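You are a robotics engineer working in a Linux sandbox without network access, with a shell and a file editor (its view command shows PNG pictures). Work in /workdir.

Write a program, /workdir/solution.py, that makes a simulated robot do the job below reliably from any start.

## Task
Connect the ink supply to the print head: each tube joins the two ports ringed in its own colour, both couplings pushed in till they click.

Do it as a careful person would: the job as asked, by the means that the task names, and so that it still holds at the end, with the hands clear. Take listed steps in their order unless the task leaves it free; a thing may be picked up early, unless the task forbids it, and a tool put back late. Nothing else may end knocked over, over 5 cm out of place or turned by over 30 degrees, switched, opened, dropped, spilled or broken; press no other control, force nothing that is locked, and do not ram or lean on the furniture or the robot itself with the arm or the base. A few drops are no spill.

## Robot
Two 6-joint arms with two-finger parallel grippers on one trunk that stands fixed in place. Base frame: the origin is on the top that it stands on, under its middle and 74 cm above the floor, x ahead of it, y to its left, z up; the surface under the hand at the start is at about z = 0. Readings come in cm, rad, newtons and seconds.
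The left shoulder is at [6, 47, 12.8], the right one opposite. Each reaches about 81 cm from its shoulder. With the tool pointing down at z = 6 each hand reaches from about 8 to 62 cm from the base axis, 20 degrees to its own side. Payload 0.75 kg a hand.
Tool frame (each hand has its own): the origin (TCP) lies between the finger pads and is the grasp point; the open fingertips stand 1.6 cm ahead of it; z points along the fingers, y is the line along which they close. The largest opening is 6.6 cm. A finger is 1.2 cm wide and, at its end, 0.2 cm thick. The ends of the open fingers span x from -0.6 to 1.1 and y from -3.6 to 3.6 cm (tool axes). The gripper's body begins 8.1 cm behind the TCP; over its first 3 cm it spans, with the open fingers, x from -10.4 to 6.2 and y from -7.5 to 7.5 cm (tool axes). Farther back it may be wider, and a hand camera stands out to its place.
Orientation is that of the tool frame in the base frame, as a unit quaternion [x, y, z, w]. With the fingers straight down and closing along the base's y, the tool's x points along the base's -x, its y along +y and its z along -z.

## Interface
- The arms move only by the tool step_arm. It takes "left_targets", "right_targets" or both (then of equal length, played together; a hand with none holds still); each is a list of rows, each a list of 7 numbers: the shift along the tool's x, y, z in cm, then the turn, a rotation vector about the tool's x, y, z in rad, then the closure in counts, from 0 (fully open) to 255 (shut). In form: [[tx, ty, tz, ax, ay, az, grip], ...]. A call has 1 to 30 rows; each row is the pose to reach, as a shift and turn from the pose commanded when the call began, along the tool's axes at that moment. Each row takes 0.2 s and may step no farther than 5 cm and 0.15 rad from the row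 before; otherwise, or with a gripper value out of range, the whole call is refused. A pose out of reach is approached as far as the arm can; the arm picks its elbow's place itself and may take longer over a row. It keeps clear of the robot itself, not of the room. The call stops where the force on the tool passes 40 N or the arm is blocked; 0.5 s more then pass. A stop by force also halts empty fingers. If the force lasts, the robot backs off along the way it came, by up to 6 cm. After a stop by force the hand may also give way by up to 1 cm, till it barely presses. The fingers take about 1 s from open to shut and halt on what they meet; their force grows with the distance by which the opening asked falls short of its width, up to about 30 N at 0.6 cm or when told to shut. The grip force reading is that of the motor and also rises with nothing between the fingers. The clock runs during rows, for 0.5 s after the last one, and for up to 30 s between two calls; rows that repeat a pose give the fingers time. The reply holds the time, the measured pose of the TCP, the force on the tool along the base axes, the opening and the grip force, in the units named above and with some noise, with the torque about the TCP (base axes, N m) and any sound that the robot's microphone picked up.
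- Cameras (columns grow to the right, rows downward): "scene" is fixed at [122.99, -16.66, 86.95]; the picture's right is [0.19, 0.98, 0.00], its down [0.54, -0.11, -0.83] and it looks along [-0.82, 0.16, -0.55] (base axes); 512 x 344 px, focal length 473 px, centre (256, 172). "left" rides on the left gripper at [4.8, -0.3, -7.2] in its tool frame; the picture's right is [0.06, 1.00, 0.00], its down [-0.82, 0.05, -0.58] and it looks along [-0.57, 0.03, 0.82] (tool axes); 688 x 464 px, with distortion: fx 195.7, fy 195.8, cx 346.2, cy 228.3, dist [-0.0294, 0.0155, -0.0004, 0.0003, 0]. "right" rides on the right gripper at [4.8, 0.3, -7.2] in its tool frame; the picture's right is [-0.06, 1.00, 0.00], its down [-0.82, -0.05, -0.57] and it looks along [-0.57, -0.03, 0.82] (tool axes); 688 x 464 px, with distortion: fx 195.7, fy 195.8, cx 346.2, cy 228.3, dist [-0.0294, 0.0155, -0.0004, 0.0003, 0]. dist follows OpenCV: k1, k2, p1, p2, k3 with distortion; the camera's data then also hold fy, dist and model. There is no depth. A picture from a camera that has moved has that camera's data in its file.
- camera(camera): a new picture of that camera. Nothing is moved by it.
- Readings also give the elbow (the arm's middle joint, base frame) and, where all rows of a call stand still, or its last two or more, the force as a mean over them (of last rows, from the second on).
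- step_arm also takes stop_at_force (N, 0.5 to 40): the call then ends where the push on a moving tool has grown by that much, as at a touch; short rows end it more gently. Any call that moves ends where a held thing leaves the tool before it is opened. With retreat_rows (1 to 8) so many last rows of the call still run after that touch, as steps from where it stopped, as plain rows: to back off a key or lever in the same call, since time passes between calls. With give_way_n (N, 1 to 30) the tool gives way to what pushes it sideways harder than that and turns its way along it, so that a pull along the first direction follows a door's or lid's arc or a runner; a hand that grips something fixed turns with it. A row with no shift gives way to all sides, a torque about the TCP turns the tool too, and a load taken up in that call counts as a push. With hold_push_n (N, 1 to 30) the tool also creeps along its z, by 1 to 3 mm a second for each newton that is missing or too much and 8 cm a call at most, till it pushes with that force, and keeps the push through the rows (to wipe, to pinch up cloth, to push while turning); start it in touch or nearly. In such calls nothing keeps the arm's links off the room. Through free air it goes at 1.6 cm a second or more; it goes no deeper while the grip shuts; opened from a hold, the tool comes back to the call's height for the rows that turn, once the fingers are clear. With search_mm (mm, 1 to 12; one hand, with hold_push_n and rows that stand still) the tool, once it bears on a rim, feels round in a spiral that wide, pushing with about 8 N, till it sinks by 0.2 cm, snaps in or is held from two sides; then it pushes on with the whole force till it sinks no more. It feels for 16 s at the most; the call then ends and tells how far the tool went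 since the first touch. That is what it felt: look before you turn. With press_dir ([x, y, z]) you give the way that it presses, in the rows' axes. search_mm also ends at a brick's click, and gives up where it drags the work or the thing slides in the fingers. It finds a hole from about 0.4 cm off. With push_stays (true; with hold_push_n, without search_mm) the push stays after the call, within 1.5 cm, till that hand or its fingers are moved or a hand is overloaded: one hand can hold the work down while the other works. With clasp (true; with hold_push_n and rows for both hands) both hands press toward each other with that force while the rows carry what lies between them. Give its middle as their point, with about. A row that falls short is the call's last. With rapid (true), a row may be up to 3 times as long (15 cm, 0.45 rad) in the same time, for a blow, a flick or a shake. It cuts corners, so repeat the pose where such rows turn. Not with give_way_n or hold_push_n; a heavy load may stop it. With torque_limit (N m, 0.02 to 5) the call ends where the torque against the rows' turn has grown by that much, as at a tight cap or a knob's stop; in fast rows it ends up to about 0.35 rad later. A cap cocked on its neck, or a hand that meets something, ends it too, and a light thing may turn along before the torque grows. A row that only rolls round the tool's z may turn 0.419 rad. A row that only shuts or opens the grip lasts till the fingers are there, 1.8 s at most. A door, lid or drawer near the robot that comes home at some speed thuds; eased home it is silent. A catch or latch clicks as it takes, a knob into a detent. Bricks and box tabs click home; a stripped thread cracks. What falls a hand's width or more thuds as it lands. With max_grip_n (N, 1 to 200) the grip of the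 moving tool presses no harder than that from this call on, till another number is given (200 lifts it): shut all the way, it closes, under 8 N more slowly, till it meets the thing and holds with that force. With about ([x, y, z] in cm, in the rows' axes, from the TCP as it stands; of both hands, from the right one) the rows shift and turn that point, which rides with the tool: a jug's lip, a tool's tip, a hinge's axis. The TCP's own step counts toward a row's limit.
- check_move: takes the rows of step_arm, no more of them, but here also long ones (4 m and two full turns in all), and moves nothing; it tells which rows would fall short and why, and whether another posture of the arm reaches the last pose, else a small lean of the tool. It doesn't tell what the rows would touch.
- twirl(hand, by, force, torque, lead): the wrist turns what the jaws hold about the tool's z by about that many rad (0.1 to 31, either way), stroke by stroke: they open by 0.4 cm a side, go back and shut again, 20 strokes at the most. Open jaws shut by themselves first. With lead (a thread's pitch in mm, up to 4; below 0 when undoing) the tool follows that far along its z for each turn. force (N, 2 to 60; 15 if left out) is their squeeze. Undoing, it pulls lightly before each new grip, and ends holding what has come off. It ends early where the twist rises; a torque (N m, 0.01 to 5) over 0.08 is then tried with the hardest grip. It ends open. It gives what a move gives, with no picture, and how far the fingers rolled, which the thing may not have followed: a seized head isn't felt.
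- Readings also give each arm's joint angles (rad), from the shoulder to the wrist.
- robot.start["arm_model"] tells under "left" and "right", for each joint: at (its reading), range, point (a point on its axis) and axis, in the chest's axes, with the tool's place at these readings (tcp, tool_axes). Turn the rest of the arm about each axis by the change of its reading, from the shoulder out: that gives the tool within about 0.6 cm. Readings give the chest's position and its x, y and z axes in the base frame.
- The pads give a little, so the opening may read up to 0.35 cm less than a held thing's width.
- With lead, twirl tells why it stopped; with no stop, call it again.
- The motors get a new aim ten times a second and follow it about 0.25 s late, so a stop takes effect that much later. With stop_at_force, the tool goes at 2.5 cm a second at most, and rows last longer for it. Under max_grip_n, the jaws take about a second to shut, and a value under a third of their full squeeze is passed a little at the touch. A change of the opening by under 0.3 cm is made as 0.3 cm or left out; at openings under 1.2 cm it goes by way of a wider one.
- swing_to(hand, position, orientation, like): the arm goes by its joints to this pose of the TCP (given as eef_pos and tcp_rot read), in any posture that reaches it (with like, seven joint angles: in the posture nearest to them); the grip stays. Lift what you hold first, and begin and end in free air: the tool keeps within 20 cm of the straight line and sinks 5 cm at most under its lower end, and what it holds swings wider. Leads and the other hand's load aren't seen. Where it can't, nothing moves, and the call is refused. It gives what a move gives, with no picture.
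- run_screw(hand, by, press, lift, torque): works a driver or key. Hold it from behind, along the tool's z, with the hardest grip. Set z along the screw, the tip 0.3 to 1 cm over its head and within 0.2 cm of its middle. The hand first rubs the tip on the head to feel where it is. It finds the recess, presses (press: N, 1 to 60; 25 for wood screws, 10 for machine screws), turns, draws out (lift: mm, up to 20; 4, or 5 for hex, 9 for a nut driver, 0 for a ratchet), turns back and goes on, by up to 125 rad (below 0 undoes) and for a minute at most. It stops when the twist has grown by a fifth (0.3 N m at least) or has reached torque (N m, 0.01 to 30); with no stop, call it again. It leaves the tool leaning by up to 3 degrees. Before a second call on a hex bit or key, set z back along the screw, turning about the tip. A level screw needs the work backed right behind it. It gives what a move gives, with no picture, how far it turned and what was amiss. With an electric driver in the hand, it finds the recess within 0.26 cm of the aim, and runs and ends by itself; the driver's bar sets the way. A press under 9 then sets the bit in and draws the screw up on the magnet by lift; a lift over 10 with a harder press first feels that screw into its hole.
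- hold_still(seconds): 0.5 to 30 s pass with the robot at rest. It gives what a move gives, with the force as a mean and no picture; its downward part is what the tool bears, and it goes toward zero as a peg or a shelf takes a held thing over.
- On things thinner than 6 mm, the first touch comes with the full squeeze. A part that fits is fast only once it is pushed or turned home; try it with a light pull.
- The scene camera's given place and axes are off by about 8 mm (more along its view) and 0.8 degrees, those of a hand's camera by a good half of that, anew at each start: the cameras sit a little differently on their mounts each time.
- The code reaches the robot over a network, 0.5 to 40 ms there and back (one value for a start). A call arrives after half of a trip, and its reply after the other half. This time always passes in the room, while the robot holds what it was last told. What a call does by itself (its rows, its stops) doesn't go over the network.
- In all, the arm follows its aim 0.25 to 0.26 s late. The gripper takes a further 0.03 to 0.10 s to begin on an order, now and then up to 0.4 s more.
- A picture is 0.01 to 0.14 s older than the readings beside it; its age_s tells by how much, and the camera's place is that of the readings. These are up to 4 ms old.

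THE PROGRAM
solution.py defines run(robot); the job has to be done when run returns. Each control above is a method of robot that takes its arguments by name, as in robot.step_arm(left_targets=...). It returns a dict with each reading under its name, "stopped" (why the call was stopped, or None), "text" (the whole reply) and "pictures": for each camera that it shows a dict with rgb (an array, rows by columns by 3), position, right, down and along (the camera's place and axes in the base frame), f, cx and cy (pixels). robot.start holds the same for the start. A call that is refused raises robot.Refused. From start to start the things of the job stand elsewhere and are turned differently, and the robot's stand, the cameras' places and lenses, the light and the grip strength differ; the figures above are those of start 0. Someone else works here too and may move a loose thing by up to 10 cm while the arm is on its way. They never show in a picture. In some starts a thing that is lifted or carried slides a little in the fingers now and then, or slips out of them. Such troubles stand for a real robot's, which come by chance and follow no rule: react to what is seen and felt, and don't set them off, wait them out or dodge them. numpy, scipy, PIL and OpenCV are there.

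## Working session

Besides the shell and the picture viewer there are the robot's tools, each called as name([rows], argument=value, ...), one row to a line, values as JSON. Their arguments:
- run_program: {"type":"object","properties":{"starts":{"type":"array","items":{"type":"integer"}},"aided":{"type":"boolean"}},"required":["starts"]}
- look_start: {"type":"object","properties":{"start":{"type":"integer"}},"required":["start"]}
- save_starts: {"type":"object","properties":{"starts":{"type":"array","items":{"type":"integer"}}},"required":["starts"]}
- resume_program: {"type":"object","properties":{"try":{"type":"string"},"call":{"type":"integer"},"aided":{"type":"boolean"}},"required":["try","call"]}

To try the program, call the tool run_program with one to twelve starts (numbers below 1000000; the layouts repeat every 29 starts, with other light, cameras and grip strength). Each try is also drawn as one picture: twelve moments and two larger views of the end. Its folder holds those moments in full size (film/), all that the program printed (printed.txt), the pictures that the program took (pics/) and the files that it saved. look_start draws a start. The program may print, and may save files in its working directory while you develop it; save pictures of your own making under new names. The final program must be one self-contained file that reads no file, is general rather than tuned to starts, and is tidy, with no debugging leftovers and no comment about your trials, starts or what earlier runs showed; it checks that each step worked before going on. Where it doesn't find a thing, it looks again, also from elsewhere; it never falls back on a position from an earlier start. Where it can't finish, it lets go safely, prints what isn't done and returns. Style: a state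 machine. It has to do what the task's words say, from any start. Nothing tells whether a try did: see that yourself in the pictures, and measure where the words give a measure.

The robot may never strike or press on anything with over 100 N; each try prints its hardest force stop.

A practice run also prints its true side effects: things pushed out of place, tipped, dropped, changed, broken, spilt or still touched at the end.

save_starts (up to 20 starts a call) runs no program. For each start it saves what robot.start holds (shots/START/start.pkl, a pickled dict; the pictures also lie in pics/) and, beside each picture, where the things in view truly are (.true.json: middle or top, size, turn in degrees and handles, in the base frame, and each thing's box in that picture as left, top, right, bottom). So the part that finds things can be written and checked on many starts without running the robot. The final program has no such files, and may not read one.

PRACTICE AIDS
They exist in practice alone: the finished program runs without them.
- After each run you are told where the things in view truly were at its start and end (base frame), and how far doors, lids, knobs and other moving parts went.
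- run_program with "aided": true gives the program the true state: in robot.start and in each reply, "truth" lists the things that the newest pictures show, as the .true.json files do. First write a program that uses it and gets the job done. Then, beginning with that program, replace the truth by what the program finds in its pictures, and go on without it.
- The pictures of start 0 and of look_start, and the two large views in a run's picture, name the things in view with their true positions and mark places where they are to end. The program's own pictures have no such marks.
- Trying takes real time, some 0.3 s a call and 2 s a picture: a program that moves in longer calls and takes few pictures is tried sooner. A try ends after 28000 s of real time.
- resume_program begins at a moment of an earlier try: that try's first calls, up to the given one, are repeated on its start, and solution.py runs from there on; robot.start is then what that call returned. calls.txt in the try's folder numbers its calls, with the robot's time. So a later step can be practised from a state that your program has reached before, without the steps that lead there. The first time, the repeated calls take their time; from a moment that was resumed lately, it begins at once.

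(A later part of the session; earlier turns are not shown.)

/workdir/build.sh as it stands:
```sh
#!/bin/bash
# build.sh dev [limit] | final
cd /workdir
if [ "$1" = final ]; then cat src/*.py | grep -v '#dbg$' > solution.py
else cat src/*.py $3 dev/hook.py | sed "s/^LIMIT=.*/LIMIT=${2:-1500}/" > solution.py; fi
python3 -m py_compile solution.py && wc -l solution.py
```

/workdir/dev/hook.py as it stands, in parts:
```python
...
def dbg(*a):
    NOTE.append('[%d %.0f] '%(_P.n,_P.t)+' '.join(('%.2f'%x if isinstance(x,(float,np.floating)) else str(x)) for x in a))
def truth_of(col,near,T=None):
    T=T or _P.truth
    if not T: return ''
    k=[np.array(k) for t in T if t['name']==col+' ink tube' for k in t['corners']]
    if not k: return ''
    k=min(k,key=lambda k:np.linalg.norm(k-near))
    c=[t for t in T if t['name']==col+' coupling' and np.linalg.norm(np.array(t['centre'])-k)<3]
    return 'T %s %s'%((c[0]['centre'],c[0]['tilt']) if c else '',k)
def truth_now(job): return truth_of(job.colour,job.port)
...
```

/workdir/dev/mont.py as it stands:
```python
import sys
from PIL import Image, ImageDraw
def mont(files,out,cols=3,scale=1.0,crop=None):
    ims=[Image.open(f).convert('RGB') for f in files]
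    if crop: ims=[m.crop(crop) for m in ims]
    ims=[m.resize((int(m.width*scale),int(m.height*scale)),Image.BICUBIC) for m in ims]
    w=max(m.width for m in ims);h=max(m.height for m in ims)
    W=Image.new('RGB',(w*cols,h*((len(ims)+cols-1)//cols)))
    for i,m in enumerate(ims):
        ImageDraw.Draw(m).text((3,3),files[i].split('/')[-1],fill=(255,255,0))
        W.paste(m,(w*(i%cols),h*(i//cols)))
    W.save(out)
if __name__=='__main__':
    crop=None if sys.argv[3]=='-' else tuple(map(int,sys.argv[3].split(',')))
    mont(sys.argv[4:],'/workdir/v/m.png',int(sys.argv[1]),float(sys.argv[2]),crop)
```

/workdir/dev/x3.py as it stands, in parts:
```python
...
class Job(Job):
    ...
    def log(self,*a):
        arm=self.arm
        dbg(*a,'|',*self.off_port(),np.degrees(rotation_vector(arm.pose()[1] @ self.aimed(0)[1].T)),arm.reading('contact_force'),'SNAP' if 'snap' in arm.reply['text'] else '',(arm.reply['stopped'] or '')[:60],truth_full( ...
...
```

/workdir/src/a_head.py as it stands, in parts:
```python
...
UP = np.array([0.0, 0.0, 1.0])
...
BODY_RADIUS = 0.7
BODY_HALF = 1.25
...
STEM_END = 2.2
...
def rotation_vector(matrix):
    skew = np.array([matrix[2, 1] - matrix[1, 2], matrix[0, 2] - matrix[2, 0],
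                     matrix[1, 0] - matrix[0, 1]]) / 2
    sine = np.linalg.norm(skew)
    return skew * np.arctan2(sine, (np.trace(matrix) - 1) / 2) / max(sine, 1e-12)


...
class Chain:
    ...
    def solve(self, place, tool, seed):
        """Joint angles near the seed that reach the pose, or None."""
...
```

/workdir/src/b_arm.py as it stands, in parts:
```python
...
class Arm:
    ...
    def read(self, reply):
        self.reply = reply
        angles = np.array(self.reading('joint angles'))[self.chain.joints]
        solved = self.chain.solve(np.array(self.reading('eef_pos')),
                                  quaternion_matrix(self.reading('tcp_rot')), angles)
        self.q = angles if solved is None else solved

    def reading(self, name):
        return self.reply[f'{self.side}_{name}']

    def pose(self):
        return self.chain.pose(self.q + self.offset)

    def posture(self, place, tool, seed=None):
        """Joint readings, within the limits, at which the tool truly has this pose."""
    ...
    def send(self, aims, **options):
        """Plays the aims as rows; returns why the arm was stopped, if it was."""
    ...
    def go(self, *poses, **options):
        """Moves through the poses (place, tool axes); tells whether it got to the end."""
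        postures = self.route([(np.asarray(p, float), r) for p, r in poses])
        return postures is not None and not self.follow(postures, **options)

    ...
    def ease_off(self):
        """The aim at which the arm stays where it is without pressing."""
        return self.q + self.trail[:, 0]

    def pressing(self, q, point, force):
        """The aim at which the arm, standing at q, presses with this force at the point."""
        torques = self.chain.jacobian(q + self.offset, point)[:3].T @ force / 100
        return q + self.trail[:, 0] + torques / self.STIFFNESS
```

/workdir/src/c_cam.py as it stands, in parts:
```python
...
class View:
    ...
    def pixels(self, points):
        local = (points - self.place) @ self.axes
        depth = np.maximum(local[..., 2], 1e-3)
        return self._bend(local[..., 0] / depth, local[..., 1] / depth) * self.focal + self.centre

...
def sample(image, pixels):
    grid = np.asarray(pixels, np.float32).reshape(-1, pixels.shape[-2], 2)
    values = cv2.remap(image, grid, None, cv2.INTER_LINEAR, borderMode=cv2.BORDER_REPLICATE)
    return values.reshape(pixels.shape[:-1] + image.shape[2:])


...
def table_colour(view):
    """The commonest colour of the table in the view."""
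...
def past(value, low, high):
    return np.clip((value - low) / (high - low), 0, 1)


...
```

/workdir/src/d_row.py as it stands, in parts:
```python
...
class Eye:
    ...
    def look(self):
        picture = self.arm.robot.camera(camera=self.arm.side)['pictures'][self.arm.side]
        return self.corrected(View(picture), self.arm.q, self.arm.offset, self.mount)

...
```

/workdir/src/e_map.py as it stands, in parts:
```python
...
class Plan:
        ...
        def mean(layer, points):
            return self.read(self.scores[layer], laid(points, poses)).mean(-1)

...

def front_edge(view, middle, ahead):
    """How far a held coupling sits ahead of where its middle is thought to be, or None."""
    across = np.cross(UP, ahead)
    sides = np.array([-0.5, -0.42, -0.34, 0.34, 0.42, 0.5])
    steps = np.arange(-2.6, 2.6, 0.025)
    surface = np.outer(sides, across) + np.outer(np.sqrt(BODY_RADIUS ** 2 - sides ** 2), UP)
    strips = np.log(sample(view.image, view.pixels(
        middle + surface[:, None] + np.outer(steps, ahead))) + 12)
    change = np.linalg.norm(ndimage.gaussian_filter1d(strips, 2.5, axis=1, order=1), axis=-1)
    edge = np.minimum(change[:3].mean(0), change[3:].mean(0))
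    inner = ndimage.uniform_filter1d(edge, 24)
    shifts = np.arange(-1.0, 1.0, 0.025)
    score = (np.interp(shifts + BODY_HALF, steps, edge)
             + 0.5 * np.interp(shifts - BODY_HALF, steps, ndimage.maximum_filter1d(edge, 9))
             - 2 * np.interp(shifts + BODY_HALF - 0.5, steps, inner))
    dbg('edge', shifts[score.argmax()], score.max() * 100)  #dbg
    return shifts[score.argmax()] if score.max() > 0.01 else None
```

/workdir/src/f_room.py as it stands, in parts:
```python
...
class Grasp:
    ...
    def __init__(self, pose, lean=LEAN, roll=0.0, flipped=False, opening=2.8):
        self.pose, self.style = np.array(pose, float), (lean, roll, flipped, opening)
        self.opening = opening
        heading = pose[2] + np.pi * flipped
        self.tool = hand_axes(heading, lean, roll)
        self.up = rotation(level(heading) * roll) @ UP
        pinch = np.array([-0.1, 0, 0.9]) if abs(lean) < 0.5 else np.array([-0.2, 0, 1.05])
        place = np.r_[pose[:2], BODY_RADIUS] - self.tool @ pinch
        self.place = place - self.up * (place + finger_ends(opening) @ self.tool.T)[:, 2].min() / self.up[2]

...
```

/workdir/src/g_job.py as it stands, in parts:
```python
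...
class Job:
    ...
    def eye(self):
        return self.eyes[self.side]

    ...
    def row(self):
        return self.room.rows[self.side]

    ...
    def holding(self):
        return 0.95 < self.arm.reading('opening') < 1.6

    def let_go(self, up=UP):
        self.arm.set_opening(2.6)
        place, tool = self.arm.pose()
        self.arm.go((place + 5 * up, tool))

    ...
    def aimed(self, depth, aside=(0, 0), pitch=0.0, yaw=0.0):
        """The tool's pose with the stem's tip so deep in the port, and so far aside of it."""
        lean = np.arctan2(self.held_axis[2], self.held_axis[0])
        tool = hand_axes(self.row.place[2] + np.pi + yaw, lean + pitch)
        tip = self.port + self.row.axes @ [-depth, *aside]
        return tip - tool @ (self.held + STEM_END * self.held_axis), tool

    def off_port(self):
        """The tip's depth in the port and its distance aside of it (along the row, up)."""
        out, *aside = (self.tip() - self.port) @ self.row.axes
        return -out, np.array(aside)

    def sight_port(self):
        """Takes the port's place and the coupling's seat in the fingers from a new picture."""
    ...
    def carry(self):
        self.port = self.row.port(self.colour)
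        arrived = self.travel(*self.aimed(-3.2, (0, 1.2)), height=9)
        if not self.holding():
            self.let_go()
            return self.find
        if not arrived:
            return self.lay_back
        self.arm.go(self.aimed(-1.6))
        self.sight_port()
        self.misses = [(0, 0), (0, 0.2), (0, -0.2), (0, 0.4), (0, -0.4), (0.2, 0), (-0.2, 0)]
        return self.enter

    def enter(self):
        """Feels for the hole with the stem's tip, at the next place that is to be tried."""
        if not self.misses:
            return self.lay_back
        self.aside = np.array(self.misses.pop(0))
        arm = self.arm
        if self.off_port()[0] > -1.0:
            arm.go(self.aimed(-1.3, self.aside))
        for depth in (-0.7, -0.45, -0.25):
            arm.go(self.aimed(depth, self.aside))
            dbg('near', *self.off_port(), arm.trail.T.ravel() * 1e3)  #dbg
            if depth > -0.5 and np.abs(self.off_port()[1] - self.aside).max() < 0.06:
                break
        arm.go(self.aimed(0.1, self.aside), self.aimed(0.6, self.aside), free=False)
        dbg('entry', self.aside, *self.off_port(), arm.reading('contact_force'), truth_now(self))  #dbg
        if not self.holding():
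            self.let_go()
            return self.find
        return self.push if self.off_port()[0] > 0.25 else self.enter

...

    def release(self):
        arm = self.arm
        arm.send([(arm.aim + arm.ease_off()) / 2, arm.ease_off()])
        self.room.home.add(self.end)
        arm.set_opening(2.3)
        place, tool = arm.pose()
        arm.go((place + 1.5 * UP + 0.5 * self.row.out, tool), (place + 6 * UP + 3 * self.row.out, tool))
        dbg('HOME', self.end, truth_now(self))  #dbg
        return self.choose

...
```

```bash
cd /workdir && grep -E "F (8|10|12|14) " runs/016_start92/notes.txt | cut -c1-140; python3 dev/mont.py 4 2 220,90,470,330 runs/016_start{5,34,63,92}/pics/03[3-9]_right.png; ls runs/016_start{5,34,63,92}/pics/03[3-9]_right.png
```

```text
[91 105]   F 8 | 0.40 [-0.06 -0.08] [-0.07 -0.04 -0.15] [13.7, 4.6, -6.1]   T [17.7, -9.8, 4.0] tilt 90 yaw -93.0 ft [3.2, 4.8] end [19.8 -9
[92 106]   F 10 | 0.45 [-0.04 -0.05] [-0.24  0.07 -0.34] [21.0, 11.1, -6.9]   T [17.7, -9.8, 4.0] tilt 90 yaw -93.0 ft [3.2, 4.8] end [19.7 
[93 107]   F 12 | 0.59 [-0.06 -0.09] [-0.28  0.07 -0.09] [24.8, 11.8, -5.0]   T [17.5, -9.8, 4.0] tilt 90 yaw -93.0 ft [3.2, 4.8] end [19.6 
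[94 108]   F 14 | 0.59 [-0.07 -0.09] [-0.27 -0.03 -0.09] [28.5, 14.9, -6.9]   T [17.5, -9.8, 4.0] tilt 90 yaw -93.0 ft [3.2, 4.8] end [19.6 
runs/016_start34/pics/033_right.png
runs/016_start34/pics/038_right.png
runs/016_start5/pics/036_right.png
runs/016_start63/pics/033_right.png
runs/016_start63/pics/039_right.png
runs/016_start92/pics/033_right.png
runs/016_start92/pics/038_right.png
```

View /workdir/v/m.png

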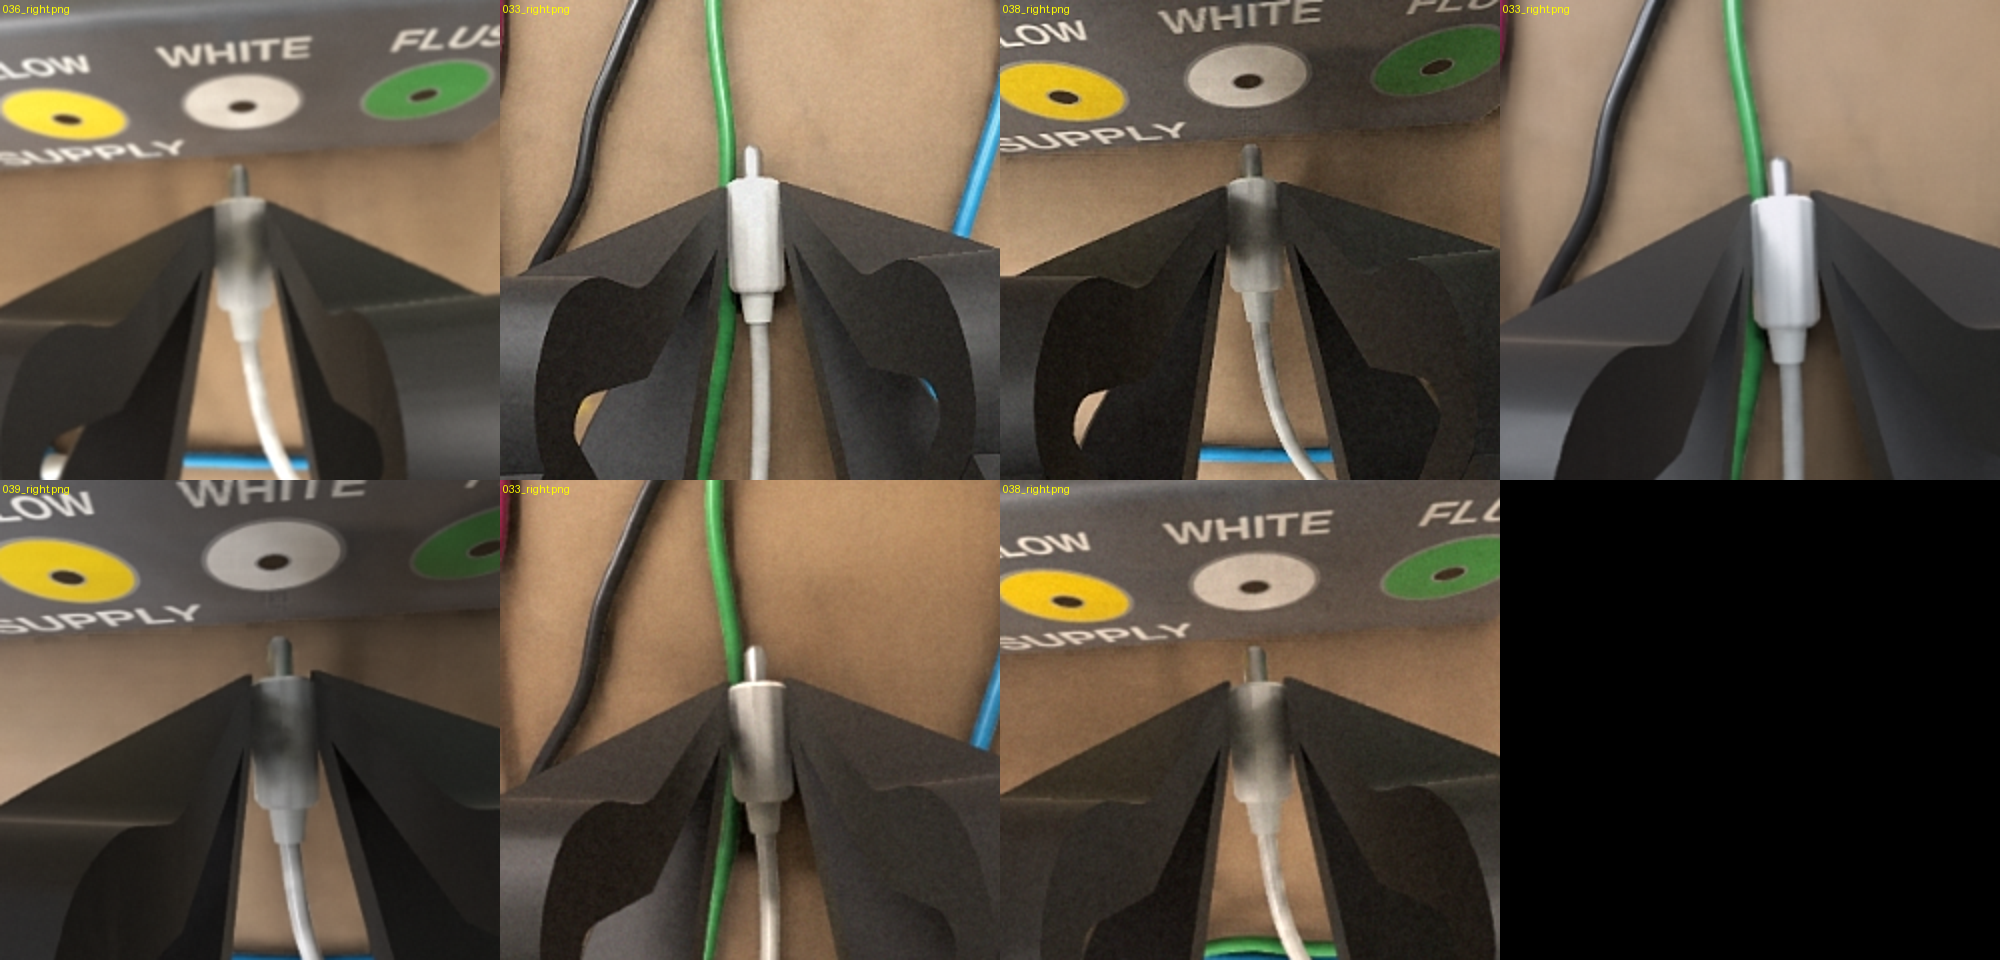

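```bash
cd /workdir && python3 - <<'E'
import re
p='src/f_room.py'; s=open(p).read()
s=s.replace("else np.array([-0.2, 0, 1.05])","else np.array([0.17, 0, 1.3])")
open(p,'w').write(s)
p='src/b_arm.py'; s=open(p).read()
s=s[:s.index("    def pressing(")]+'''    def pressing(self, q, point, force):
        """The aim at which the arm, standing at q, moves on against this force at the point."""
        jacobian = self.chain.jacobian(q + self.offset, point)
        way = np.linalg.solve(jacobian, np.r_[force / np.linalg.norm(force), 0, 0, 0])
        return (q + self.trail[:, 0] + self.trail[:, 1] * np.clip(way / 0.004, -1, 1)
                + jacobian[:3].T @ force / 100 / self.STIFFNESS)
'''
open(p,'w').write(s)
p='src/g_job.py'; s=open(p).read()
a=s.index("        arm.go(self.aimed(0.1, self.aside), self.aimed(0.6")
b=s.index("    def release(self)")
s=s[:a]+'''        arm.go(self.aimed(0.0, self.aside), free=False)
        for _ in range(2):
            if self.shove(6) or self.off_port()[0] > 0.12:
                break
        if not self.holding():
            self.let_go()
            return self.find
        if self.clicked():
            return self.release
        return self.push if self.off_port()[0] > 0.1 else self.enter

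    def clicked(self):
        return 'snap' in self.arm.reply['text']

    def shove(self, force, rocks=((0, 0),) * 2):
        """Presses along the port's axis, rocking about the tip by these degrees (pitch, yaw)."""
        arm = self.arm
        depth, aside = self.off_port()
        aims = [arm.pressing(arm.posture(*self.aimed(depth, aside, *np.radians(rock))), self.port,
                             -force * self.row.out) for rock in rocks]
        arm.send([(arm.aim + aims[0]) / 2] + aims)
        dbg('shove', force, *self.off_port(), np.degrees(rotation_vector(arm.pose()[1] @ self.aimed(0)[1].T)), arm.reading('contact_force'), 'SNAP' * self.clicked(), (arm.reply['stopped'] or '')[:60], truth_now(self))  #dbg
        return self.clicked()

    def push(self):
        """Pushes along the port's axis, rocking about the tip if need be, till it clicks."""
        arm = self.arm
        still = [(0, 0)] * 2
        for force, rocks in ((8, still), (10, still), (12, still), (14, still),
                             (13, [(2, 0), (4, 0), (6, 0), (6, 0)]),
                             (13, [(3, 0), (0, 0), (-2, 0), (-4, 0), (-6, 0), (-6, 0)]),
                             (13, [(-3, 0), (0, 0), (0, 1.5), (0, 3), (0, 0), (0, -1.5), (0, -3), (0, 0)])):
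            if self.shove(force, rocks):
                return self.release
            if arm.reply['stopped'] or not self.holding():
                break
        self.eye.look()  #dbg
        arm.send([arm.ease_off()])
        arm.go(self.aimed(-1.6), free=False)
        self.sight_port()
        self.misses = self.misses[:1]
        return self.enter

'''+s[b:]
s=s.replace("self.misses = [(0, 0), (0, 0.2), (0, -0.2), (0, 0.4), (0, -0.4), (0.2, 0), (-0.2, 0)]","self.misses = [(0, 0), (0, -0.3), (0, 0.3), (0, -0.6), (0.25, 0), (-0.25, 0)]")
open(p,'w').write(s)
p='src/e_map.py'; s=open(p).read()
a=s.index("def front_edge(")
s=s[:a]+'''def front_edge(view, middle, ahead):
    """How far a held coupling sits ahead of where its middle is thought to be, or None."""
    table = table_colour(view)
    steps = np.arange(-3.6, 3.6, 0.025)
    shifts = np.arange(-1.0, 1.0, 0.025)
    score = 0
    for sides, end, sign, weight in (((0.38, 0.46, 0.54), BODY_HALF, 1, 1.0), ((0.05, 0.1), STEM_END, 1, 0.6),
                                     ((0.48, 0.55), -BODY_HALF, -1, 0.5)):
        sides = np.r_[sides, -np.array(sides)]
        rise = np.sqrt(BODY_RADIUS ** 2 - sides ** 2) * (end != STEM_END)
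        lines = middle + np.outer(sides, np.cross(UP, ahead)) + np.outer(rise, UP)
        rgb = sample(view.image, view.pixels(lines[:, None] + np.outer(steps, ahead)))
        r, g, b = np.moveaxis(np.log((rgb + 6) / (table + 6)), -1, 0)
        bare = (past(np.hypot(r - g, b - g), 0.3, 0.08) * past(g, -1.7, -1.2)).mean(0)
        step = ndimage.gaussian_filter1d(bare, 5, order=1) * 12.5
        score = score + weight * sign * np.interp(shifts + end, steps, step)
    dbg('edge', shifts[score.argmax()], score.max())  #dbg
    return shifts[score.argmax()] if score.max() > 0.6 else None
'''
open(p,'w').write(s)
p='dev/hook.py'; s=open(p).read()
s=s.replace("""'T %s %s'%((c[0]['centre'],c[0]['tilt']) if c else '',k)""","""'T %s %s %s'%(c[0]['centre'] if c else '',c[0]['tilt'] if c else '',k)""")
open(p,'w').write(s)
E
./build.sh dev 400
```

```text
1349 solution.py
```

run_program(starts=[5,34,3,4], aided=true)

```text
start 5: the program ran to its end; ended at 401 s after 275 calls; force stops 0; side effects: il pink tube b is still touched; picture: runs/017_start5/film.png
truly, at the start (base frame, cm): yellow ink tube middle [40.2, 4.8, 0.3]; yellow coupling middle [42.0, -21.4, 0.7], turned -175.0 degrees; yellow coupling middle [38.6, 31.0, 0.7], turned 2.0 degrees; black ink tube middle [37.5, -4.5, 0.4]; black coupling middle [34.5, -30.6, 0.7], turned -5.0 degrees; black coupling middle [40.4, 21.6, 0.7], turned 128.0 degrees; green ink tube middle [33.2, 5.0, 0.3]; green coupling middle [33.9, -21.2, 0.7], turned -177.0 degrees; green coupling middle [36.1, 30.9, 0.7], turned 165.0 degrees; pink ink tube middle [37.6, -2.5, 0.4]; pink coupling middle [41.8, -28.4, 0.7], turned 5.0 degrees; pink coupling middle [35.3, 23.5, 0.7], turned 176.0 degrees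; white ink tube middle [30.1, 16.8, 0.3]; white coupling middle [31.9, -9.2, 0.7], turned 14.0 degrees; white coupling middle [31.8, 42.9, 0.7], turned -5.0 degrees; blue ink tube middle [26.5, 7.8, 0.3]
truly, at the end (base frame, cm): yellow ink tube middle [40.2, 4.8, 0.3]; yellow coupling middle [42.0, -21.4, 0.7], turned -173.0 degrees; yellow coupling middle [38.6, 31.0, 0.7], turned 2.0 degrees; black ink tube middle [28.0, -0.2, 2.2]; black coupling middle [18.9, -14.5, 3.8], turned 147.0 degrees; green ink tube middle [32.5, 6.2, 1.0]; green coupling middle [17.2, -5.3, 4.0], turned 137.0 degrees; green coupling middle [24.1, 22.9, 0.7], turned 71.0 degrees; pink ink tube middle [31.1, -5.6, 1.9]; pink coupling middle [17.2, -18.8, 4.0], turned 92.0 degrees; pink coupling middle [21.6, 5.8, 5.0], turned 89.0 degrees; white ink tube middle [29.4, 7.6, 0.8]; white coupling middle [17.2, -9.8, 4.0], turned -101.0 degrees; white coupling middle [31.0, 33.0, 0.7], turned -2.0 degrees; blue ink tube middle [25.5, -3.2, 1.7]; blue coupling middle [17.2, -23.2, 4.0], turned -90.0 degrees
calls 276 sim 400.7 real 704 cpu 20

start 34: the program ran to its end; ended at 402 s after 297 calls; force stops 0; side effects: none; picture: runs/017_start34/film.png
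truly, at the start (base frame, cm): yellow ink tube middle [40.2, 4.8, 0.3]; yellow coupling middle [42.0, -21.4, 0.7], turned -175.0 degrees; yellow coupling middle [38.6, 31.0, 0.7], turned 2.0 degrees; black ink tube middle [37.5, -4.5, 0.4]; black coupling middle [34.5, -30.6, 0.7], turned -5.0 degrees; black coupling middle [40.4, 21.6, 0.7], turned 128.0 degrees; green ink tube middle [33.2, 5.0, 0.3]; green coupling middle [33.9, -21.2, 0.7], turned -177.0 degrees; green coupling middle [36.1, 30.9, 0.7], turned 165.0 degrees; pink ink tube middle [37.6, -2.5, 0.4]; pink coupling middle [41.8, -28.4, 0.7], turned 5.0 degrees; pink coupling middle [35.3, 23.5, 0.7], turned 176.0 degrees; white ink tube middle [30.1, 16.8, 0.3]; white coupling middle [31.9, -9.2, 0.7], turned 14.0 degrees; white coupling middle [31.8, 42.9, 0.7], turned -5.0 degrees; blue ink tube middle [26.5, 7.8, 0.3]
truly, at the end (base frame, cm): yellow ink tube middle [40.1, 4.8, 0.3]; yellow coupling middle [42.0, -21.4, 0.7], turned -174.0 degrees; yellow coupling middle [38.6, 31.1, 0.7], turned 2.0 degrees; black ink tube middle [33.2, 2.0, 1.3]; black coupling middle [17.3, -17.2, 1.0], turned 137.0 degrees; black coupling middle [43.2, 24.8, 0.7], turned -2.0 degrees; green ink tube middle [29.5, 7.5, 1.8]; green coupling middle [17.2, -5.3, 4.0], turned -91.0 degrees; green coupling middle [17.2, 20.7, 4.0], turned -93.0 degrees; pink ink tube middle [38.8, -2.2, 0.4]; pink coupling middle [41.9, -28.3, 0.7], turned -167.0 degrees; white ink tube middle [29.5, 8.8, 0.9]; white coupling middle [17.2, -9.8, 4.0], turned -123.0 degrees; white coupling middle [31.8, 34.4, 0.7], turned 1.0 degrees; blue ink tube middle [25.4, -3.3, 1.6]; blue coupling middle [17.2, -23.2, 4.0], turned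 -94.0 degrees
calls 298 sim 402.2 real 766 cpu 17

start 3: the program ran to its end; ended at 401 s after 295 calls; force stops 0; side effects: il green tube a is still touched; picture: runs/017_start3/film.png
truly, at the start (base frame, cm): yellow ink tube middle [39.4, 12.1, 0.3]; yellow coupling middle [41.2, -14.1, 0.7], turned -176.0 degrees; yellow coupling middle [37.7, 38.3, 0.7], turned 4.0 degrees; black ink tube middle [39.7, -9.6, 0.3]; black coupling middle [41.4, -35.8, 0.7], turned -176.0 degrees; black coupling middle [38.2, 16.6, 0.7], turned 3.0 degrees; green ink tube middle [33.0, 11.7, 0.3]; green coupling middle [35.1, -13.9, 0.7], turned 170.0 degrees; green coupling middle [32.0, 37.3, 0.7], turned 165.0 degrees; pink ink tube middle [31.7, 0.7, 0.4]; pink coupling middle [33.0, -25.3, 0.7], turned 11.0 degrees; pink coupling middle [33.2, 26.8, 0.7], turned 179.0 degrees; white ink tube middle [25.8, 8.5, 0.3]; white coupling middle [29.3, -17.6, 0.7], turned 1.0 degrees; white coupling middle [22.2, 34.5, 0.7], turned 7.0 degrees; blue ink tube middle [23.1, -5.3, 0.3]
truly, at the end (base frame, cm): yellow ink tube middle [39.4, 12.1, 0.3]; yellow coupling middle [41.2, -14.1, 0.7], turned -176.0 degrees; yellow coupling middle [37.7, 38.3, 0.7], turned 4.0 degrees; black ink tube middle [39.7, -9.6, 0.3]; black coupling middle [41.4, -35.8, 0.7], turned -176.0 degrees; black coupling middle [38.2, 16.6, 0.7], turned 3.0 degrees; green ink tube middle [29.4, 10.9, 1.0]; green coupling middle [18.2, -5.5, 3.4], turned 90.0 degrees; green coupling middle [25.6, 35.2, 0.7], turned 11.0 degrees; pink ink tube middle [28.7, -3.1, 1.3]; pink coupling middle [26.5, -16.7, 0.9], turned -150.0 degrees; pink coupling middle [17.2, 5.5,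 4.1], turned 98.0 degrees; white ink tube middle [26.2, 9.6, 1.1]; white coupling middle [17.2, -9.8, 3.9], turned 85.0 degrees; white coupling middle [24.1, 35.2, 0.7], turned 22.0 degrees; blue ink tube middle [24.6, -2.7, 1.7]
calls 296 sim 400.6 real 759 cpu 15

start 4: the program ran to its end; ended at 400 s after 319 calls; force stops 0; side effects: il white tube a is still touched; picture: runs/017_start4/film.png
truly, at the start (base frame, cm): yellow ink tube middle [41.7, 6.3, 0.3]; yellow coupling middle [42.9, -20.0, 0.7], turned -177.0 degrees; yellow coupling middle [40.6, 32.5, 0.7], turned 2.0 degrees; black ink tube middle [34.5, -13.6, 0.3]; black coupling middle [31.4, -39.2, 0.7], turned -176.0 degrees; black coupling middle [38.7, 12.1, 0.7], turned 3.0 degrees; green ink tube middle [34.0, 6.7, 0.5]; green coupling middle [37.5, -19.0, 0.7], turned -163.0 degrees; green coupling middle [34.4, 32.9, 0.7], turned 3.0 degrees; pink ink tube middle [31.2, -2.5, 0.4]; pink coupling middle [34.9, -28.2, 0.7], turned -170.0 degrees; pink coupling middle [30.5, 23.7, 0.7], turned 3.0 degrees; white ink tube middle [26.4, 12.1, 0.3]; white coupling middle [27.3, -14.1, 0.7], turned -9.0 degrees; white coupling middle [25.4, 38.4, 0.7], turned 2.0 degrees; blue ink tube middle [24.5, -6.5, 0.3]
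truly, at the end (base frame, cm): yellow ink tube middle [41.7, 6.3, 0.3]; yellow coupling middle [42.9, -20.0, 0.7], turned -177.0 degrees; yellow coupling middle [40.6, 32.5, 0.7], turned 2.0 degrees; black ink tube middle [34.5, -13.6, 0.3]; black coupling middle [31.2, -39.3, 0.7], turned -173.0 degrees; black coupling middle [38.6, 12.1, 0.7], turned 3.0 degrees; green ink tube middle [34.0, 6.7, 0.5]; green coupling middle [37.5, -19.0, 0.7], turned -163.0 degrees; green coupling middle [34.4, 32.9, 0.7], turned 3.0 degrees; pink ink tube middle [31.9, -2.5, 0.4]; pink coupling middle [34.8, -28.4, 0.7], turned 136.0 degrees; pink coupling middle [30.4, 23.7, 0.7], turned 6.0 degrees; white ink tube middle [29.5, 8.8, 0.4]; white coupling middle [25.8, -16.6, 0.9], turned 120.0 degrees; white coupling middle [26.8, 34.7, 0.7], turned 13.0 degrees; blue ink tube middle [23.8, -1.1, 1.0]
calls 320 sim 400.5 real 802 cpu 9
```

```bash
cd /workdir && cat > dev/nt.sh <<'E'
#!/bin/bash
# compact notes
grep -v -E "\] (near|edge|row|close|order|STATE (enter|push|release|choose|carry|pick))" /workdir/runs/$1/notes.txt | sed -E 's/stopped in row.*muc/STOP/; s/\[ +/[/g; s/ +/ /g; s/ \]/]/g' | cut -c1-${2:-150}
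E
chmod +x dev/nt.sh; dev/nt.sh 017_start5 | sed -E 's/(shove [0-9]+ [-0-9.]+ \[[^]]*\]) \[[^]]*\] \[([-0-9.]+)[^]]*\]/\1 F\2/'
```

```text
[0 0] STATE calibrate left None
[17 22] calib 8 [-0.09 0.15 -0.42 1.21 2.17 -0.8] [0.39 0.04 -0.64] [15.27 14.87 -0.01] 0.95
[38 47] calib 8 [0.06 0.03 -0.4 -1.62 -1.57 0.48] [-0.01 0.2 -0.04] [16.96 -16.74 -0.] 0.57
[42 51] STATE make_order right None
[42 51] STATE find right blue
[44 52] found [27.31 -18.63 4.71]
[48 60] touch [-0.01 -0.08 -0.03] STOP [3.0, 6.6, 0.2]
[50 62] took -0.03 1.25 32.50
[51 62] held [0.13 0. 1.27] [0.81 0. 0.58] T [26.4 -16.5 0.7]
[55 69] sight [-0.01 0. 0.03] 0.05 -1.48 [-0.14 0.06] T [21.7 -23.4 4.1]
[60 74] shove 6 0.13 [0.02 -0.06] F14.3 T [20.1 -23.3 4.1]
[61 76] shove 8 0.44 [0.02 -0.07] F17.4 T [19.8 -23.3 4.]
[62 77] shove 10 0.55 [0.03 -0.08] F20.5 T [19.7 -23.3 4.]
[63 78] shove 12 0.99 [-0.01 -0.06] F16.8 SNAP T [19.3 -23.3 4.]
[66 81] HOME ('right', 'blue') T [19.3 -23.3 4.]
[67 83] STATE find left blue
[69 85] found [26.33 21.24 1.72]
[73 92] touch [0.01 -0.04 -0.1] STOPh [-1.8, 2.5, 0.1]
[75 94] took -0.10 1.25 33.00
[76 94] held [0.25 -0. 1.34] [0.82 -0. 0.58] T [27.4 19.5 0.7]
[80 100] sight [-0.02 -0.01 -0.02] -0.07 -1.74 [0.02 -0.05] T [21.9 17. 3.9]
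[84 105] shove 6 0.22 [-0.09 0.01] F12.9 T [20. 16.9 4.]
[85 106] shove 8 0.42 [-0.12 0.01] F19.6 T [19.8 16.9 4.]
[86 107] shove 10 0.48 [-0.14 0.02] F23.2 T [19.8 16.9 4.]
[87 108] shove 12 0.94 [-0.13 0.01] F19.6 SNAP T [19.3 16.9 4.]
[90 112] HOME ('left', 'blue') T [19.3 16.9 4.]
[90 112] STATE find left white
[92 114] found [31.3 43.09 1.48]
[92 114] STATE shift left white
[94 118] style [30. 24.] (False, 2.1636363636363636)
[94 118] STATE find left white
[96 124] found [31.21 42.96 1.5]
[96 124] STATE shift left white
[98 128] style [30. 24.] (False, 2.1636363636363636)
[98 128] STATE find left white
[100 134] found [31.23 42.98 1.5]
[100 134] STATE shift left white
[102 138] style [30. 24.] (False, 2.1636363636363636)
[102 138] STATE find left white
[104 143] found [31.31 43.06 1.48]
[104 143] STATE shift left white
[106 148] style [30. 24.] (False, 2.1636363636363636)
[106 148] STATE find left white
[108 153] found [31.26 43.03 1.48]
[108 153] STATE shift left white
[110 158] style [30. 24.] (False, 2.1636363636363636)
[111 163] STATE find right white
[115 167] found [33. -9.59 4.94]
[119 175] touch [-0.13 0.16 0.35] STOP [-2.4, -4.2, 1.0]
[121 176] took 0.35 1.25 32.60
[122 176] held [0.14 0. 1.28] [0.82 0. 0.57] T [32.2, -9.3, 0.7] 90 [31.7 -7.3 0.7]
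[126 184] sight [-0.01 -0. -0.05] 0.05 -1.57 [-0.03 -0.1] T [19.6, -9.9, 3.5] 90 [21.7 -9.9 3.5]
[131 189] shove 6 -0.12 [0.02 -0.03] F15.5 T [18.2, -9.8, 3.7] 91 [20.2 -9.8 3.6]
[132 190] shove 6 -0.12 [0.01 -0.02] F15.9 T [18.2, -9.8, 3.7] 91 [20.2 -9.8 3.6]
[137 196] shove 6 -0.13 [-0.06 -0.35] F11.5 T [18.1, -9.9, 3.3] 91 [20.2 -9.9 3.3]
[138 197] shove 6 -0.14 [-0.09 -0.35] F15.9 T [18.1, -9.9, 3.3] 91 [20.2 -9.9 3.3]
[143 203] shove 6 0.12 [0.03 0.34] F8.0 T [17.9, -9.8, 4.0] 90 [20. -9.9 4.]
[144 204] shove 6 0.13 [0.02 0.35] F14.0 T [17.9, -9.8, 4.0] 90 [20. -9.9 4.]
[145 205] shove 8 0.28 [0.03 0.36] F15.2 T [17.7, -9.8, 4.0] 89 [19.8 -9.8 4.]
[146 206] shove 10 0.41 [0.02 0.35] F20.0 T [17.6, -9.8, 4.0] 89 [19.7 -9.8 4.]
[147 208] shove 12 0.85 [0.03 0.34] F20.1 SNAP T [17.2, -9.8, 4.0] 90 [19.3 -9.8 4.]
[150 211] HOME ('right', 'white') T [17.2, -9.8, 4.0] 90 [19.3 -9.8 4.]
[150 211] STATE find right green
[152 213] found [35.15 -21.65 4.75]
[156 221] touch [-0.1 0.12 0.] STOP [3.3, 3.2, 0.2]
[158 223] took 0.00 1.25 33.00
[159 223] held [0.32 0. 1.4] [0.81 0. 0.58] T [33.9, -21.5, 0.8] 91 [33.8 -19.4 0.8]
[163 229] sight [-0.02 0.05 -0.11] 0.03 -1.70 [-0.25 -0.07] T [19.8, -5.5, 3.9] 91 [21.9 -5.5 3.9]
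[167 234] shove 6 0.21 [-0.01 -0.01] F13.1 T [17.9, -5.3, 4.0] 91 [20. -5.3 3.9]
[168 235] shove 8 0.38 [-0.03 0.] F17.0 T [17.7, -5.3, 4.0] 91 [19.8 -5.3 3.9]
[169 236] shove 10 0.47 [-0.05 -0.02] F22.5 T [17.7, -5.3, 4.0] 91 [19.8 -5.3 3.9]
[170 237] shove 12 0.90 [-0.02 -0.01] F22.7 SNAP T [17.2, -5.3, 4.0] 91 [19.3 -5.3 3.9]
[173 241] HOME ('right', 'green') T [17.2, -5.3, 4.0] 91 [19.3 -5.3 3.9]
[174 244] STATE find left green
[176 246] found [35.47 34.71 1.37]
[176 246] STATE shift left green
[176 246] NO WAY [37.44 34.41 7.65] (-0.4895052628939741, 0.0029095647930841295)
[176 246] STATE find left green
[178 248] found [35.44 34.79 1.38]
[178 248] STATE shift left green
[178 248] NO WAY [37.42 34.52 7.65] (-0.510175796339183, -0.13172154220439225)
[178 248] STATE find left green
[180 250] found [35.42 34.77 1.37]
[180 250] STATE shift left green
[180 250] NO WAY [37.39 34.47 7.65] (-0.431205353207902, -0.25233569444167436)
[180 250] STATE find left green
[182 251] found [35.42 34.78 1.38]
[182 251] STATE shift left green
[182 251] NO WAY [37.4 34.5 7.65] (-0.42489677806855186, -0.33524075379640017)
[182 251] STATE find left green
[184 253] found [35.41 34.78 1.37]
[184 253] STATE shift left green
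[184 253] NO WAY [37.39 34.48 7.65] (-0.4010210439104608, -0.36435135130653507)
[184 253] STATE find left green
[184 253] STATE find left black
[186 254] found [40.18 21.68 1.73]
[190 262] touch [-0.12 -0.16 -0.11] STOPh [-1.5, 2.5, -0.1]
[192 264] took -0.11 1.25 32.80
[193 264] held [0.25 -0. 1.35] [0.82 -0. 0.57] T [40.9, 22.0, 0.9] 90 [41.2 19.9 0.8]
[197 270] sight [-0.02 -0. -0.04] -0.07 -1.86 [0.18 -0.16] T [27.7 9.4 3.1]
[202 276] shove 6 0.14 [-0.07 -0.01] F15.1 T [24.7 9.3 3.4]
[203 277] shove 8 0.31 [-0.08 0.] F19.3 T [24.5 9.3 3.4]
[204 278] shove 10 0.38 [-0.11 -0.01] F19.0 T [24.5 9.3 3.4]
[205 279] shove 12 0.45 [-0.11 -0.] F21.8 T [24.4 9.3 3.4]
[206 280] shove 14 0.84 [-0.12 -0.03] F26.5 SNAP T [17.2, 9.3, 4.0] 90 [19.3 9.3 4.]
[209 284] HOME ('left', 'black') T [24. 9.3 3.3]
[210 287] STATE find right black
[214 291] found [22.14 -12.14 5.42]
[214 291] STATE shift right black
[218 296] style [15. 8.] (True, 2.4545454545454546)
[218 296] STATE find right black
[220 300] found [22.29 -12.11 5.37]
[220 300] STATE shift right black
[222 306] STATE find right black
[224 311] found [22.36 -12.24 5.37]
[224 311] STATE shift right black
[226 317] STATE find right black
[228 322] found [22.35 -12.17 5.36]
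[228 322] STATE shift right black
[230 328] STATE find right black
[232 333] found [22.34 -12.19 5.37]
[232 333] STATE shift right black
[234 339] STATE find right black
[236 344] found [22.32 -12.14 5.42]
[236 344] STATE shift right black
[240 350] style [15. 8.] (True, 2.4545454545454546)
[240 350] STATE find right pink
[242 353] found [43.11 -28.27 4.91]
[246 361] touch [-0.14 0.1 0.02] STOP [-3.5, -4.4, -1.0]
[248 363] took 0.02 1.25 32.80
[249 363] held [0.32 0. 1.4] [0.82 0. 0.58] T [41.8, -27.5, 0.8] 90 [41.4 -25.5 0.7]
[253 370] sight [-0.04 0.01 -0.03] 0.15 -1.55 [-0.07 0.17] T [19.7, -18.9, 4.2] 90 [21.8 -18.9 4.2]
[257 374] shove 6 0.28 [0.01 -0.06] F14.3 T [17.9, -18.8, 4.0] 91 [20. -18.8 4.]
[258 375] shove 8 0.46 [0. -0.05] F18.7 T [17.7, -18.8, 4.0] 91 [19.8 -18.9 3.9]
[259 377] shove 10 0.55 [-0.01 -0.06] F19.2 T [17.7, -18.8, 4.0] 90 [19.7 -18.9 4.]
[260 378] shove 12 0.96 [-0.01 -0.05] F23.3 SNAP T [17.2, -18.8, 4.0] 91 [19.3 -18.8 3.9]
[263 381] HOME ('right', 'pink') T [17.2, -18.8, 4.0] 91 [19.3 -18.8 3.9]
[264 383] STATE find left pink
[266 386] found [35.9 24.4 1.51]
[270 393] touch [0.04 0.01 -0.09] STOPh [0.0, -1.6, 0.1]
[272 395] took -0.09 1.25 33.20
[273 395] held [0.16 0. 1.29] [0.81 0. 0.58] T [36.3, 24.6, 0.8] 90 [36.2 22.6 0.7]
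```

```bash
cd /workdir && cat > dev/nt.py <<'E'
import sys,re
# very compact notes: one line per state chain
def show(run,lo=0,hi=1e9):
    out='';last=''
    for l in open(f'/workdir/runs/{run}/notes.txt'):
        m=re.match(r'\[(\d+) (\d+)\] (.*)',l)
        if not m: continue
        n,t,x=int(m[1]),int(m[2]),re.sub(r'\[ +','[',re.sub(r' +',' ',m[3])).replace(' ]',']')
        if not lo<=t<=hi: continue
        w=x.split()
        if w[0]=='STATE':
            if w[1]=='find': out+=f'\n[{n} {t}] {w[2][0].upper()}-{w[3]}'
            elif w[1] not in('choose','push','release','carry','calibrate','make_order'): out+=' >'+w[1]
        elif w[0]=='found': out+=' '+x[6:]
        elif w[0]=='took': out+=f' took({w[1]},{w[2]})'
        elif w[0]=='shove': out+=f' {w[1]}:{w[2]}'+('*' if 'SNAP' in x else '')+('!' if 'stopped' in x else '')
        elif w[0]=='sight':
            k=re.search(r'T (\[[^]]*\] \d+)',x); out+=' sight'+(' '+k[1] if k else '')
        elif w[0] in('near','edge','row','close','order','touch','held','calib'): pass
        else: out+=' {'+x[:70]+'}'
    print(out)
for r in sys.argv[1].split(','):
    print('=====',r); show(r,*map(float,sys.argv[2:]))
E
python3 dev/nt.py 017_start34,017_start3,017_start4
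```

```text
===== 017_start34

[42 51] R-blue [27.32 -18.6 4.75] >pick took(-0.11,1.25) sight >enter 6:0.06 6:0.07 >enter 6:0.28 8:0.48 10:0.56 12:1.00* {HOME ('right', 'blue') T [19.3 -23.3 4.]}
[72 89] L-blue [25.96 21.21 1.71] >pick took(-0.27,1.25) sight >enter 6:0.06 6:0.08 >enter 6:0.31 8:0.49 10:0.57 12:1.00* {HOME ('left', 'blue') T [19.3 16.9 3.9]}
[102 126] L-white [30.91 42.72 1.48] >shift {style [30. 24.] (False, 2.1636363636363636)}
[106 132] L-white [30.92 42.73 1.48] >shift {style [30. 24.] (False, 2.1636363636363636)}
[110 142] L-white {NO WAY [33.03 22. 19.] (-0.8753154122301844, 0.3961221943322535)} {NO WAY [39.03 22. 19.] (-0.624758331570623, -0.7270721512266327)} [30.82 42.48 1.5] >shift {style [30. 24.] (False, 2.1636363636363636)}
[118 156] L-white [30.92 42.75 1.48] >shift {style [30. 24.] (False, 2.1636363636363636)}
[122 166] L-white {NO WAY [33.03 22. 19.] (-0.7687686298118642, 0.22732063791593227)} {NO WAY [39.03 22. 19.] (-0.7454999805847159, -0.8478138002407256)} [30.9 42.47 1.48] >shift {style [30. 24.] (False, 2.1636363636363636)}
[131 187] R-white [32.99 -9.66 4.92] >pick took(0.28,1.25) sight [19.7, -9.9, 3.7] 90 >enter 6:-0.22 6:-0.22 >enter 6:-0.20 6:-0.20 >enter 6:0.00 6:0.17 8:0.22 10:0.31 12:0.74* {HOME ('right', 'white') T [17.2, -9.8, 4.0] 91 [19.3 -9.8 3.9]}
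[170 234] R-green [34.88 -21.52 4.77] >pick took(0.03,1.27) sight [19.9, -5.4, 3.8] 90 >enter 6:-0.19 6:-0.19 >enter 6:-0.17 6:-0.17 >enter 6:-0.19 6:-0.18 >enter 6:-0.15 6:-0.17 >enter 6:-0.17 6:-0.19 >enter 6:-0.18 6:-0.18 >enter >lay_back {spot [31.81 -21.47 4.61] 0.22}
[228 305] R-green [31.66 -20.96 4.59] >pick took(-0.11,1.25) sight [19.9, -5.3, 4.2] 90 >enter 6:0.21 8:0.40 10:0.46 12:0.89* {HOME ('right', 'green') T [17.2, -5.3, 4.0] 90 [19.3 -5.3 4.]}
[253 340] L-green [34.47 33.65 1.42] >shift {style [30. 8.] (False, 2.4545454545454546)} {spot [33.81 29.77 1.43] 0.52} took(-0.24,1.25)
[266 358] L-green [33.94 29.65 1.55] >pick took(-0.28,1.25) sight [19.8, 20.6, 4.2] 90 >enter 6:0.02 6:0.28 8:0.45 10:0.52 12:0.96* {HOME ('left', 'green') T [17.2, 20.7, 4.0] 90 [19.3 20.7 4.]}
[291 392] L-black [42.09 24.45 1.52] >pick
===== 017_start3

[42 51] R-blue [24.6 -31.58 4.77] >shift {style [30. -24.] (False, 2.1636363636363636)}
[47 64] L-white [22.53 34.93 1.73] >sweep {sweep 6.51 [21.43 31.85 4.] 0.38}
[54 77] L-white [24.35 35.24 1.67] >sweep
[56 82] L-blue [21.96 21.07 1.66] >shift {style [15. 16.] (False, 2.309090909090909)} {spot [30.01 24.01 1.27] 1.18} took(-0.21,1.24)
[69 99] L-blue [29.38 23.95 1.45]
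[71 104] L-blue [29.36 23.89 1.43] >pick took(-0.38,1.26) sight >enter 6:0.10 6:0.10 8:0.11 10:0.13 12:0.12 14:0.13 13:0.21 13:0.24 13:1.38 sight >enter 6:0.40 8:0.60 10:0.61 12:0.60 14:0.62 13:0.62 13:0.58 13:0.61 sight >enter >lay_back {spot [26.35 24.23 1.64] 0.22}
[121 167] L-blue [25.69 25.73 1.26] >shift {style [30. 8.] (False, 2.4545454545454546)} {spot [36.37 20.69 0.66] 0.91} took(-0.38,1.24)
[134 188] L-blue [35.8 20.78 0.64] >pick took(-0.49,1.26) sight >enter 6:0.08 6:0.08 >enter 6:0.34 8:0.48 10:0.58 12:1.01* {HOME ('left', 'blue') T [19.3 16.9 4.]}
[166 236] R-blue [24.06 -25.63 4.4] >pick took(-0.02,1.26) sight >enter 6:0.25 8:0.43 10:0.53 12:1.00* {HOME ('right', 'blue') T [19.3 -23.3 4.]}
[189 265] R-white [30.84 -17.31 4.87] >pick took(0.05,1.26) sight [20.0, -10.0, 3.8] 92 >enter 6:0.25 8:0.41 10:0.49 12:0.93* {HOME ('right', 'white') T [17.2, -9.8, 3.9] 92 [19.3 -9.8 3.9]}
[214 299] L-white [24.44 35.81 1.7] >sweep
[216 301] L-white [24.47 35.75 1.7] >sweep
[218 303] L-white [24.45 35.77 1.71] >sweep
[220 304] L-white [24.49 35.79 1.7] >sweep
[222 306] L-white [24.44 35.84 1.71] >sweep
[224 307] L-pink [34.07 26.28 1.68] >pick took(-0.42,1.24) sight [20.0, 5.7, 4.1] 89 >enter 6:0.13 8:0.51 10:0.61 12:1.02* {HOME ('left', 'pink') T [17.2, 5.5, 4.1] 88 [19.3 5.5 4.1]}
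[249 341] R-pink [25.86 -15.95 5.95] >shift {style [0. 8.] (True, 2.4545454545454546)}
[255 347] R-pink [25.85 -15.94 5.95] >shift {style [0. 8.] (True, 2.4545454545454546)}
[259 353] R-pink [25.9 -15.98 5.95] >shift {style [0. 8.] (True, 2.4545454545454546)}
[263 358] R-pink [25.84 -15.94 5.95] >shift {style [0. 8.] (True, 2.4545454545454546)}
[267 364] R-pink [25.86 -15.94 5.96] >shift {style [0. 8.] (True, 2.4545454545454546)}
[271 369] R-green [35.93 -14.76 4.71] >pick took(0.13,1.26) sight [20.0, -5.6, 3.6] 90 >enter 6:-0.14 6:-0.14 >enter
===== 017_start4

[43 52] L-blue [20.44 18.73 1.72] >shift {style [15. 16.] (False, 2.309090909090909)} {spot [35.72 16.47 0.85] 1.20} took(-0.26,1.25)
[56 70] L-blue [35.6 16.32 0.97]
[58 76] L-blue [35.56 16.28 0.96] >pick took(-0.56,1.28) sight >enter 6:0.30 8:0.46 10:0.52 12:0.54 14:0.57 13:0.96* {HOME ('left', 'blue') T [19.3 16.9 4.]}
[85 112] R-blue [27.19 -28.38 4.77] >shift {style [30. -8.] (False, 2.4545454545454546)} {spot [27.01 -25.24 4.77] 0.38} took(0.01,1.25)
[98 128] R-blue [26.86 -25.63 4.81] >pick took(-0.11,1.25) sight >enter 6:0.01 6:0.03 >enter 6:0.25 8:0.44 10:0.50 12:0.96* {HOME ('right', 'blue') T [19.3 -23.3 3.9]}
[127 166] R-white [27.68 -13.77 4.72] >pick took(-0.05,1.48) sight [20.8, -10.8, 3.7] 90 >enter 6:0.09 6:0.08 >enter 6:0.07 6:0.32 8:0.32 10:0.33 12:0.33 14:0.37 13:1.02 13:1.35 13:1.34 sight [19.6, -9.0, 5.6] 38 >enter 6:1.38 8:1.38 10:1.38 12:1.38 14:1.38 13:1.39 13:1.36 13:1.37 sight [20.0, -9.2, 5.5] 37 >enter >lay_back {spot [27.11 -12.87 4.72] 0.11}
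[186 237] R-white [27.1 -14.06 4.75] >pick took(-0.02,1.25) sight [19.4, -9.8, 3.9] 81 >enter 6:-0.15 6:-0.15 >enter 6:-0.14 6:-0.14 >enter 6:0.07 6:0.08 >enter 6:-0.12 6:-0.12 >enter 6:-0.05 6:0.11 8:0.12 10:0.12 12:0.13 14:0.13 13:0.24 13:0.36 13:1.02 sight [20.0, -9.9, 4.0] 36 >enter 6:0.99 8:1.06 10:1.07 12:1.05 14:1.05 13:1.08 13:1.05 13:1.05 sight [19.9, -9.9, 4.0] 29 >enter >lay_back {spot [26.57 -14.1 4.67] 0.08}
[263 329] R-white [26.31 -15.2 4.46] >pick took(-0.10,1.25) sight [19.6, -10.0, 4.3] 79 >enter 6:0.18 8:0.19 10:0.19 12:0.20 14:0.20 13:0.37 13:0.42 13:0.98 sight [19.9, -9.9, 4.3] 40 >enter 6:0.92 8:0.99 10:1.04 12:1.03 14:1.03 13:1.01 13:1.00 13:1.01 sight [20.1, -9.9, 4.4] 34 >enter >lay_back {spot [25.84 -15.1 4.37] 0.08}
[312 389] R-white [25.65 -16.13 4.29] >pick
```

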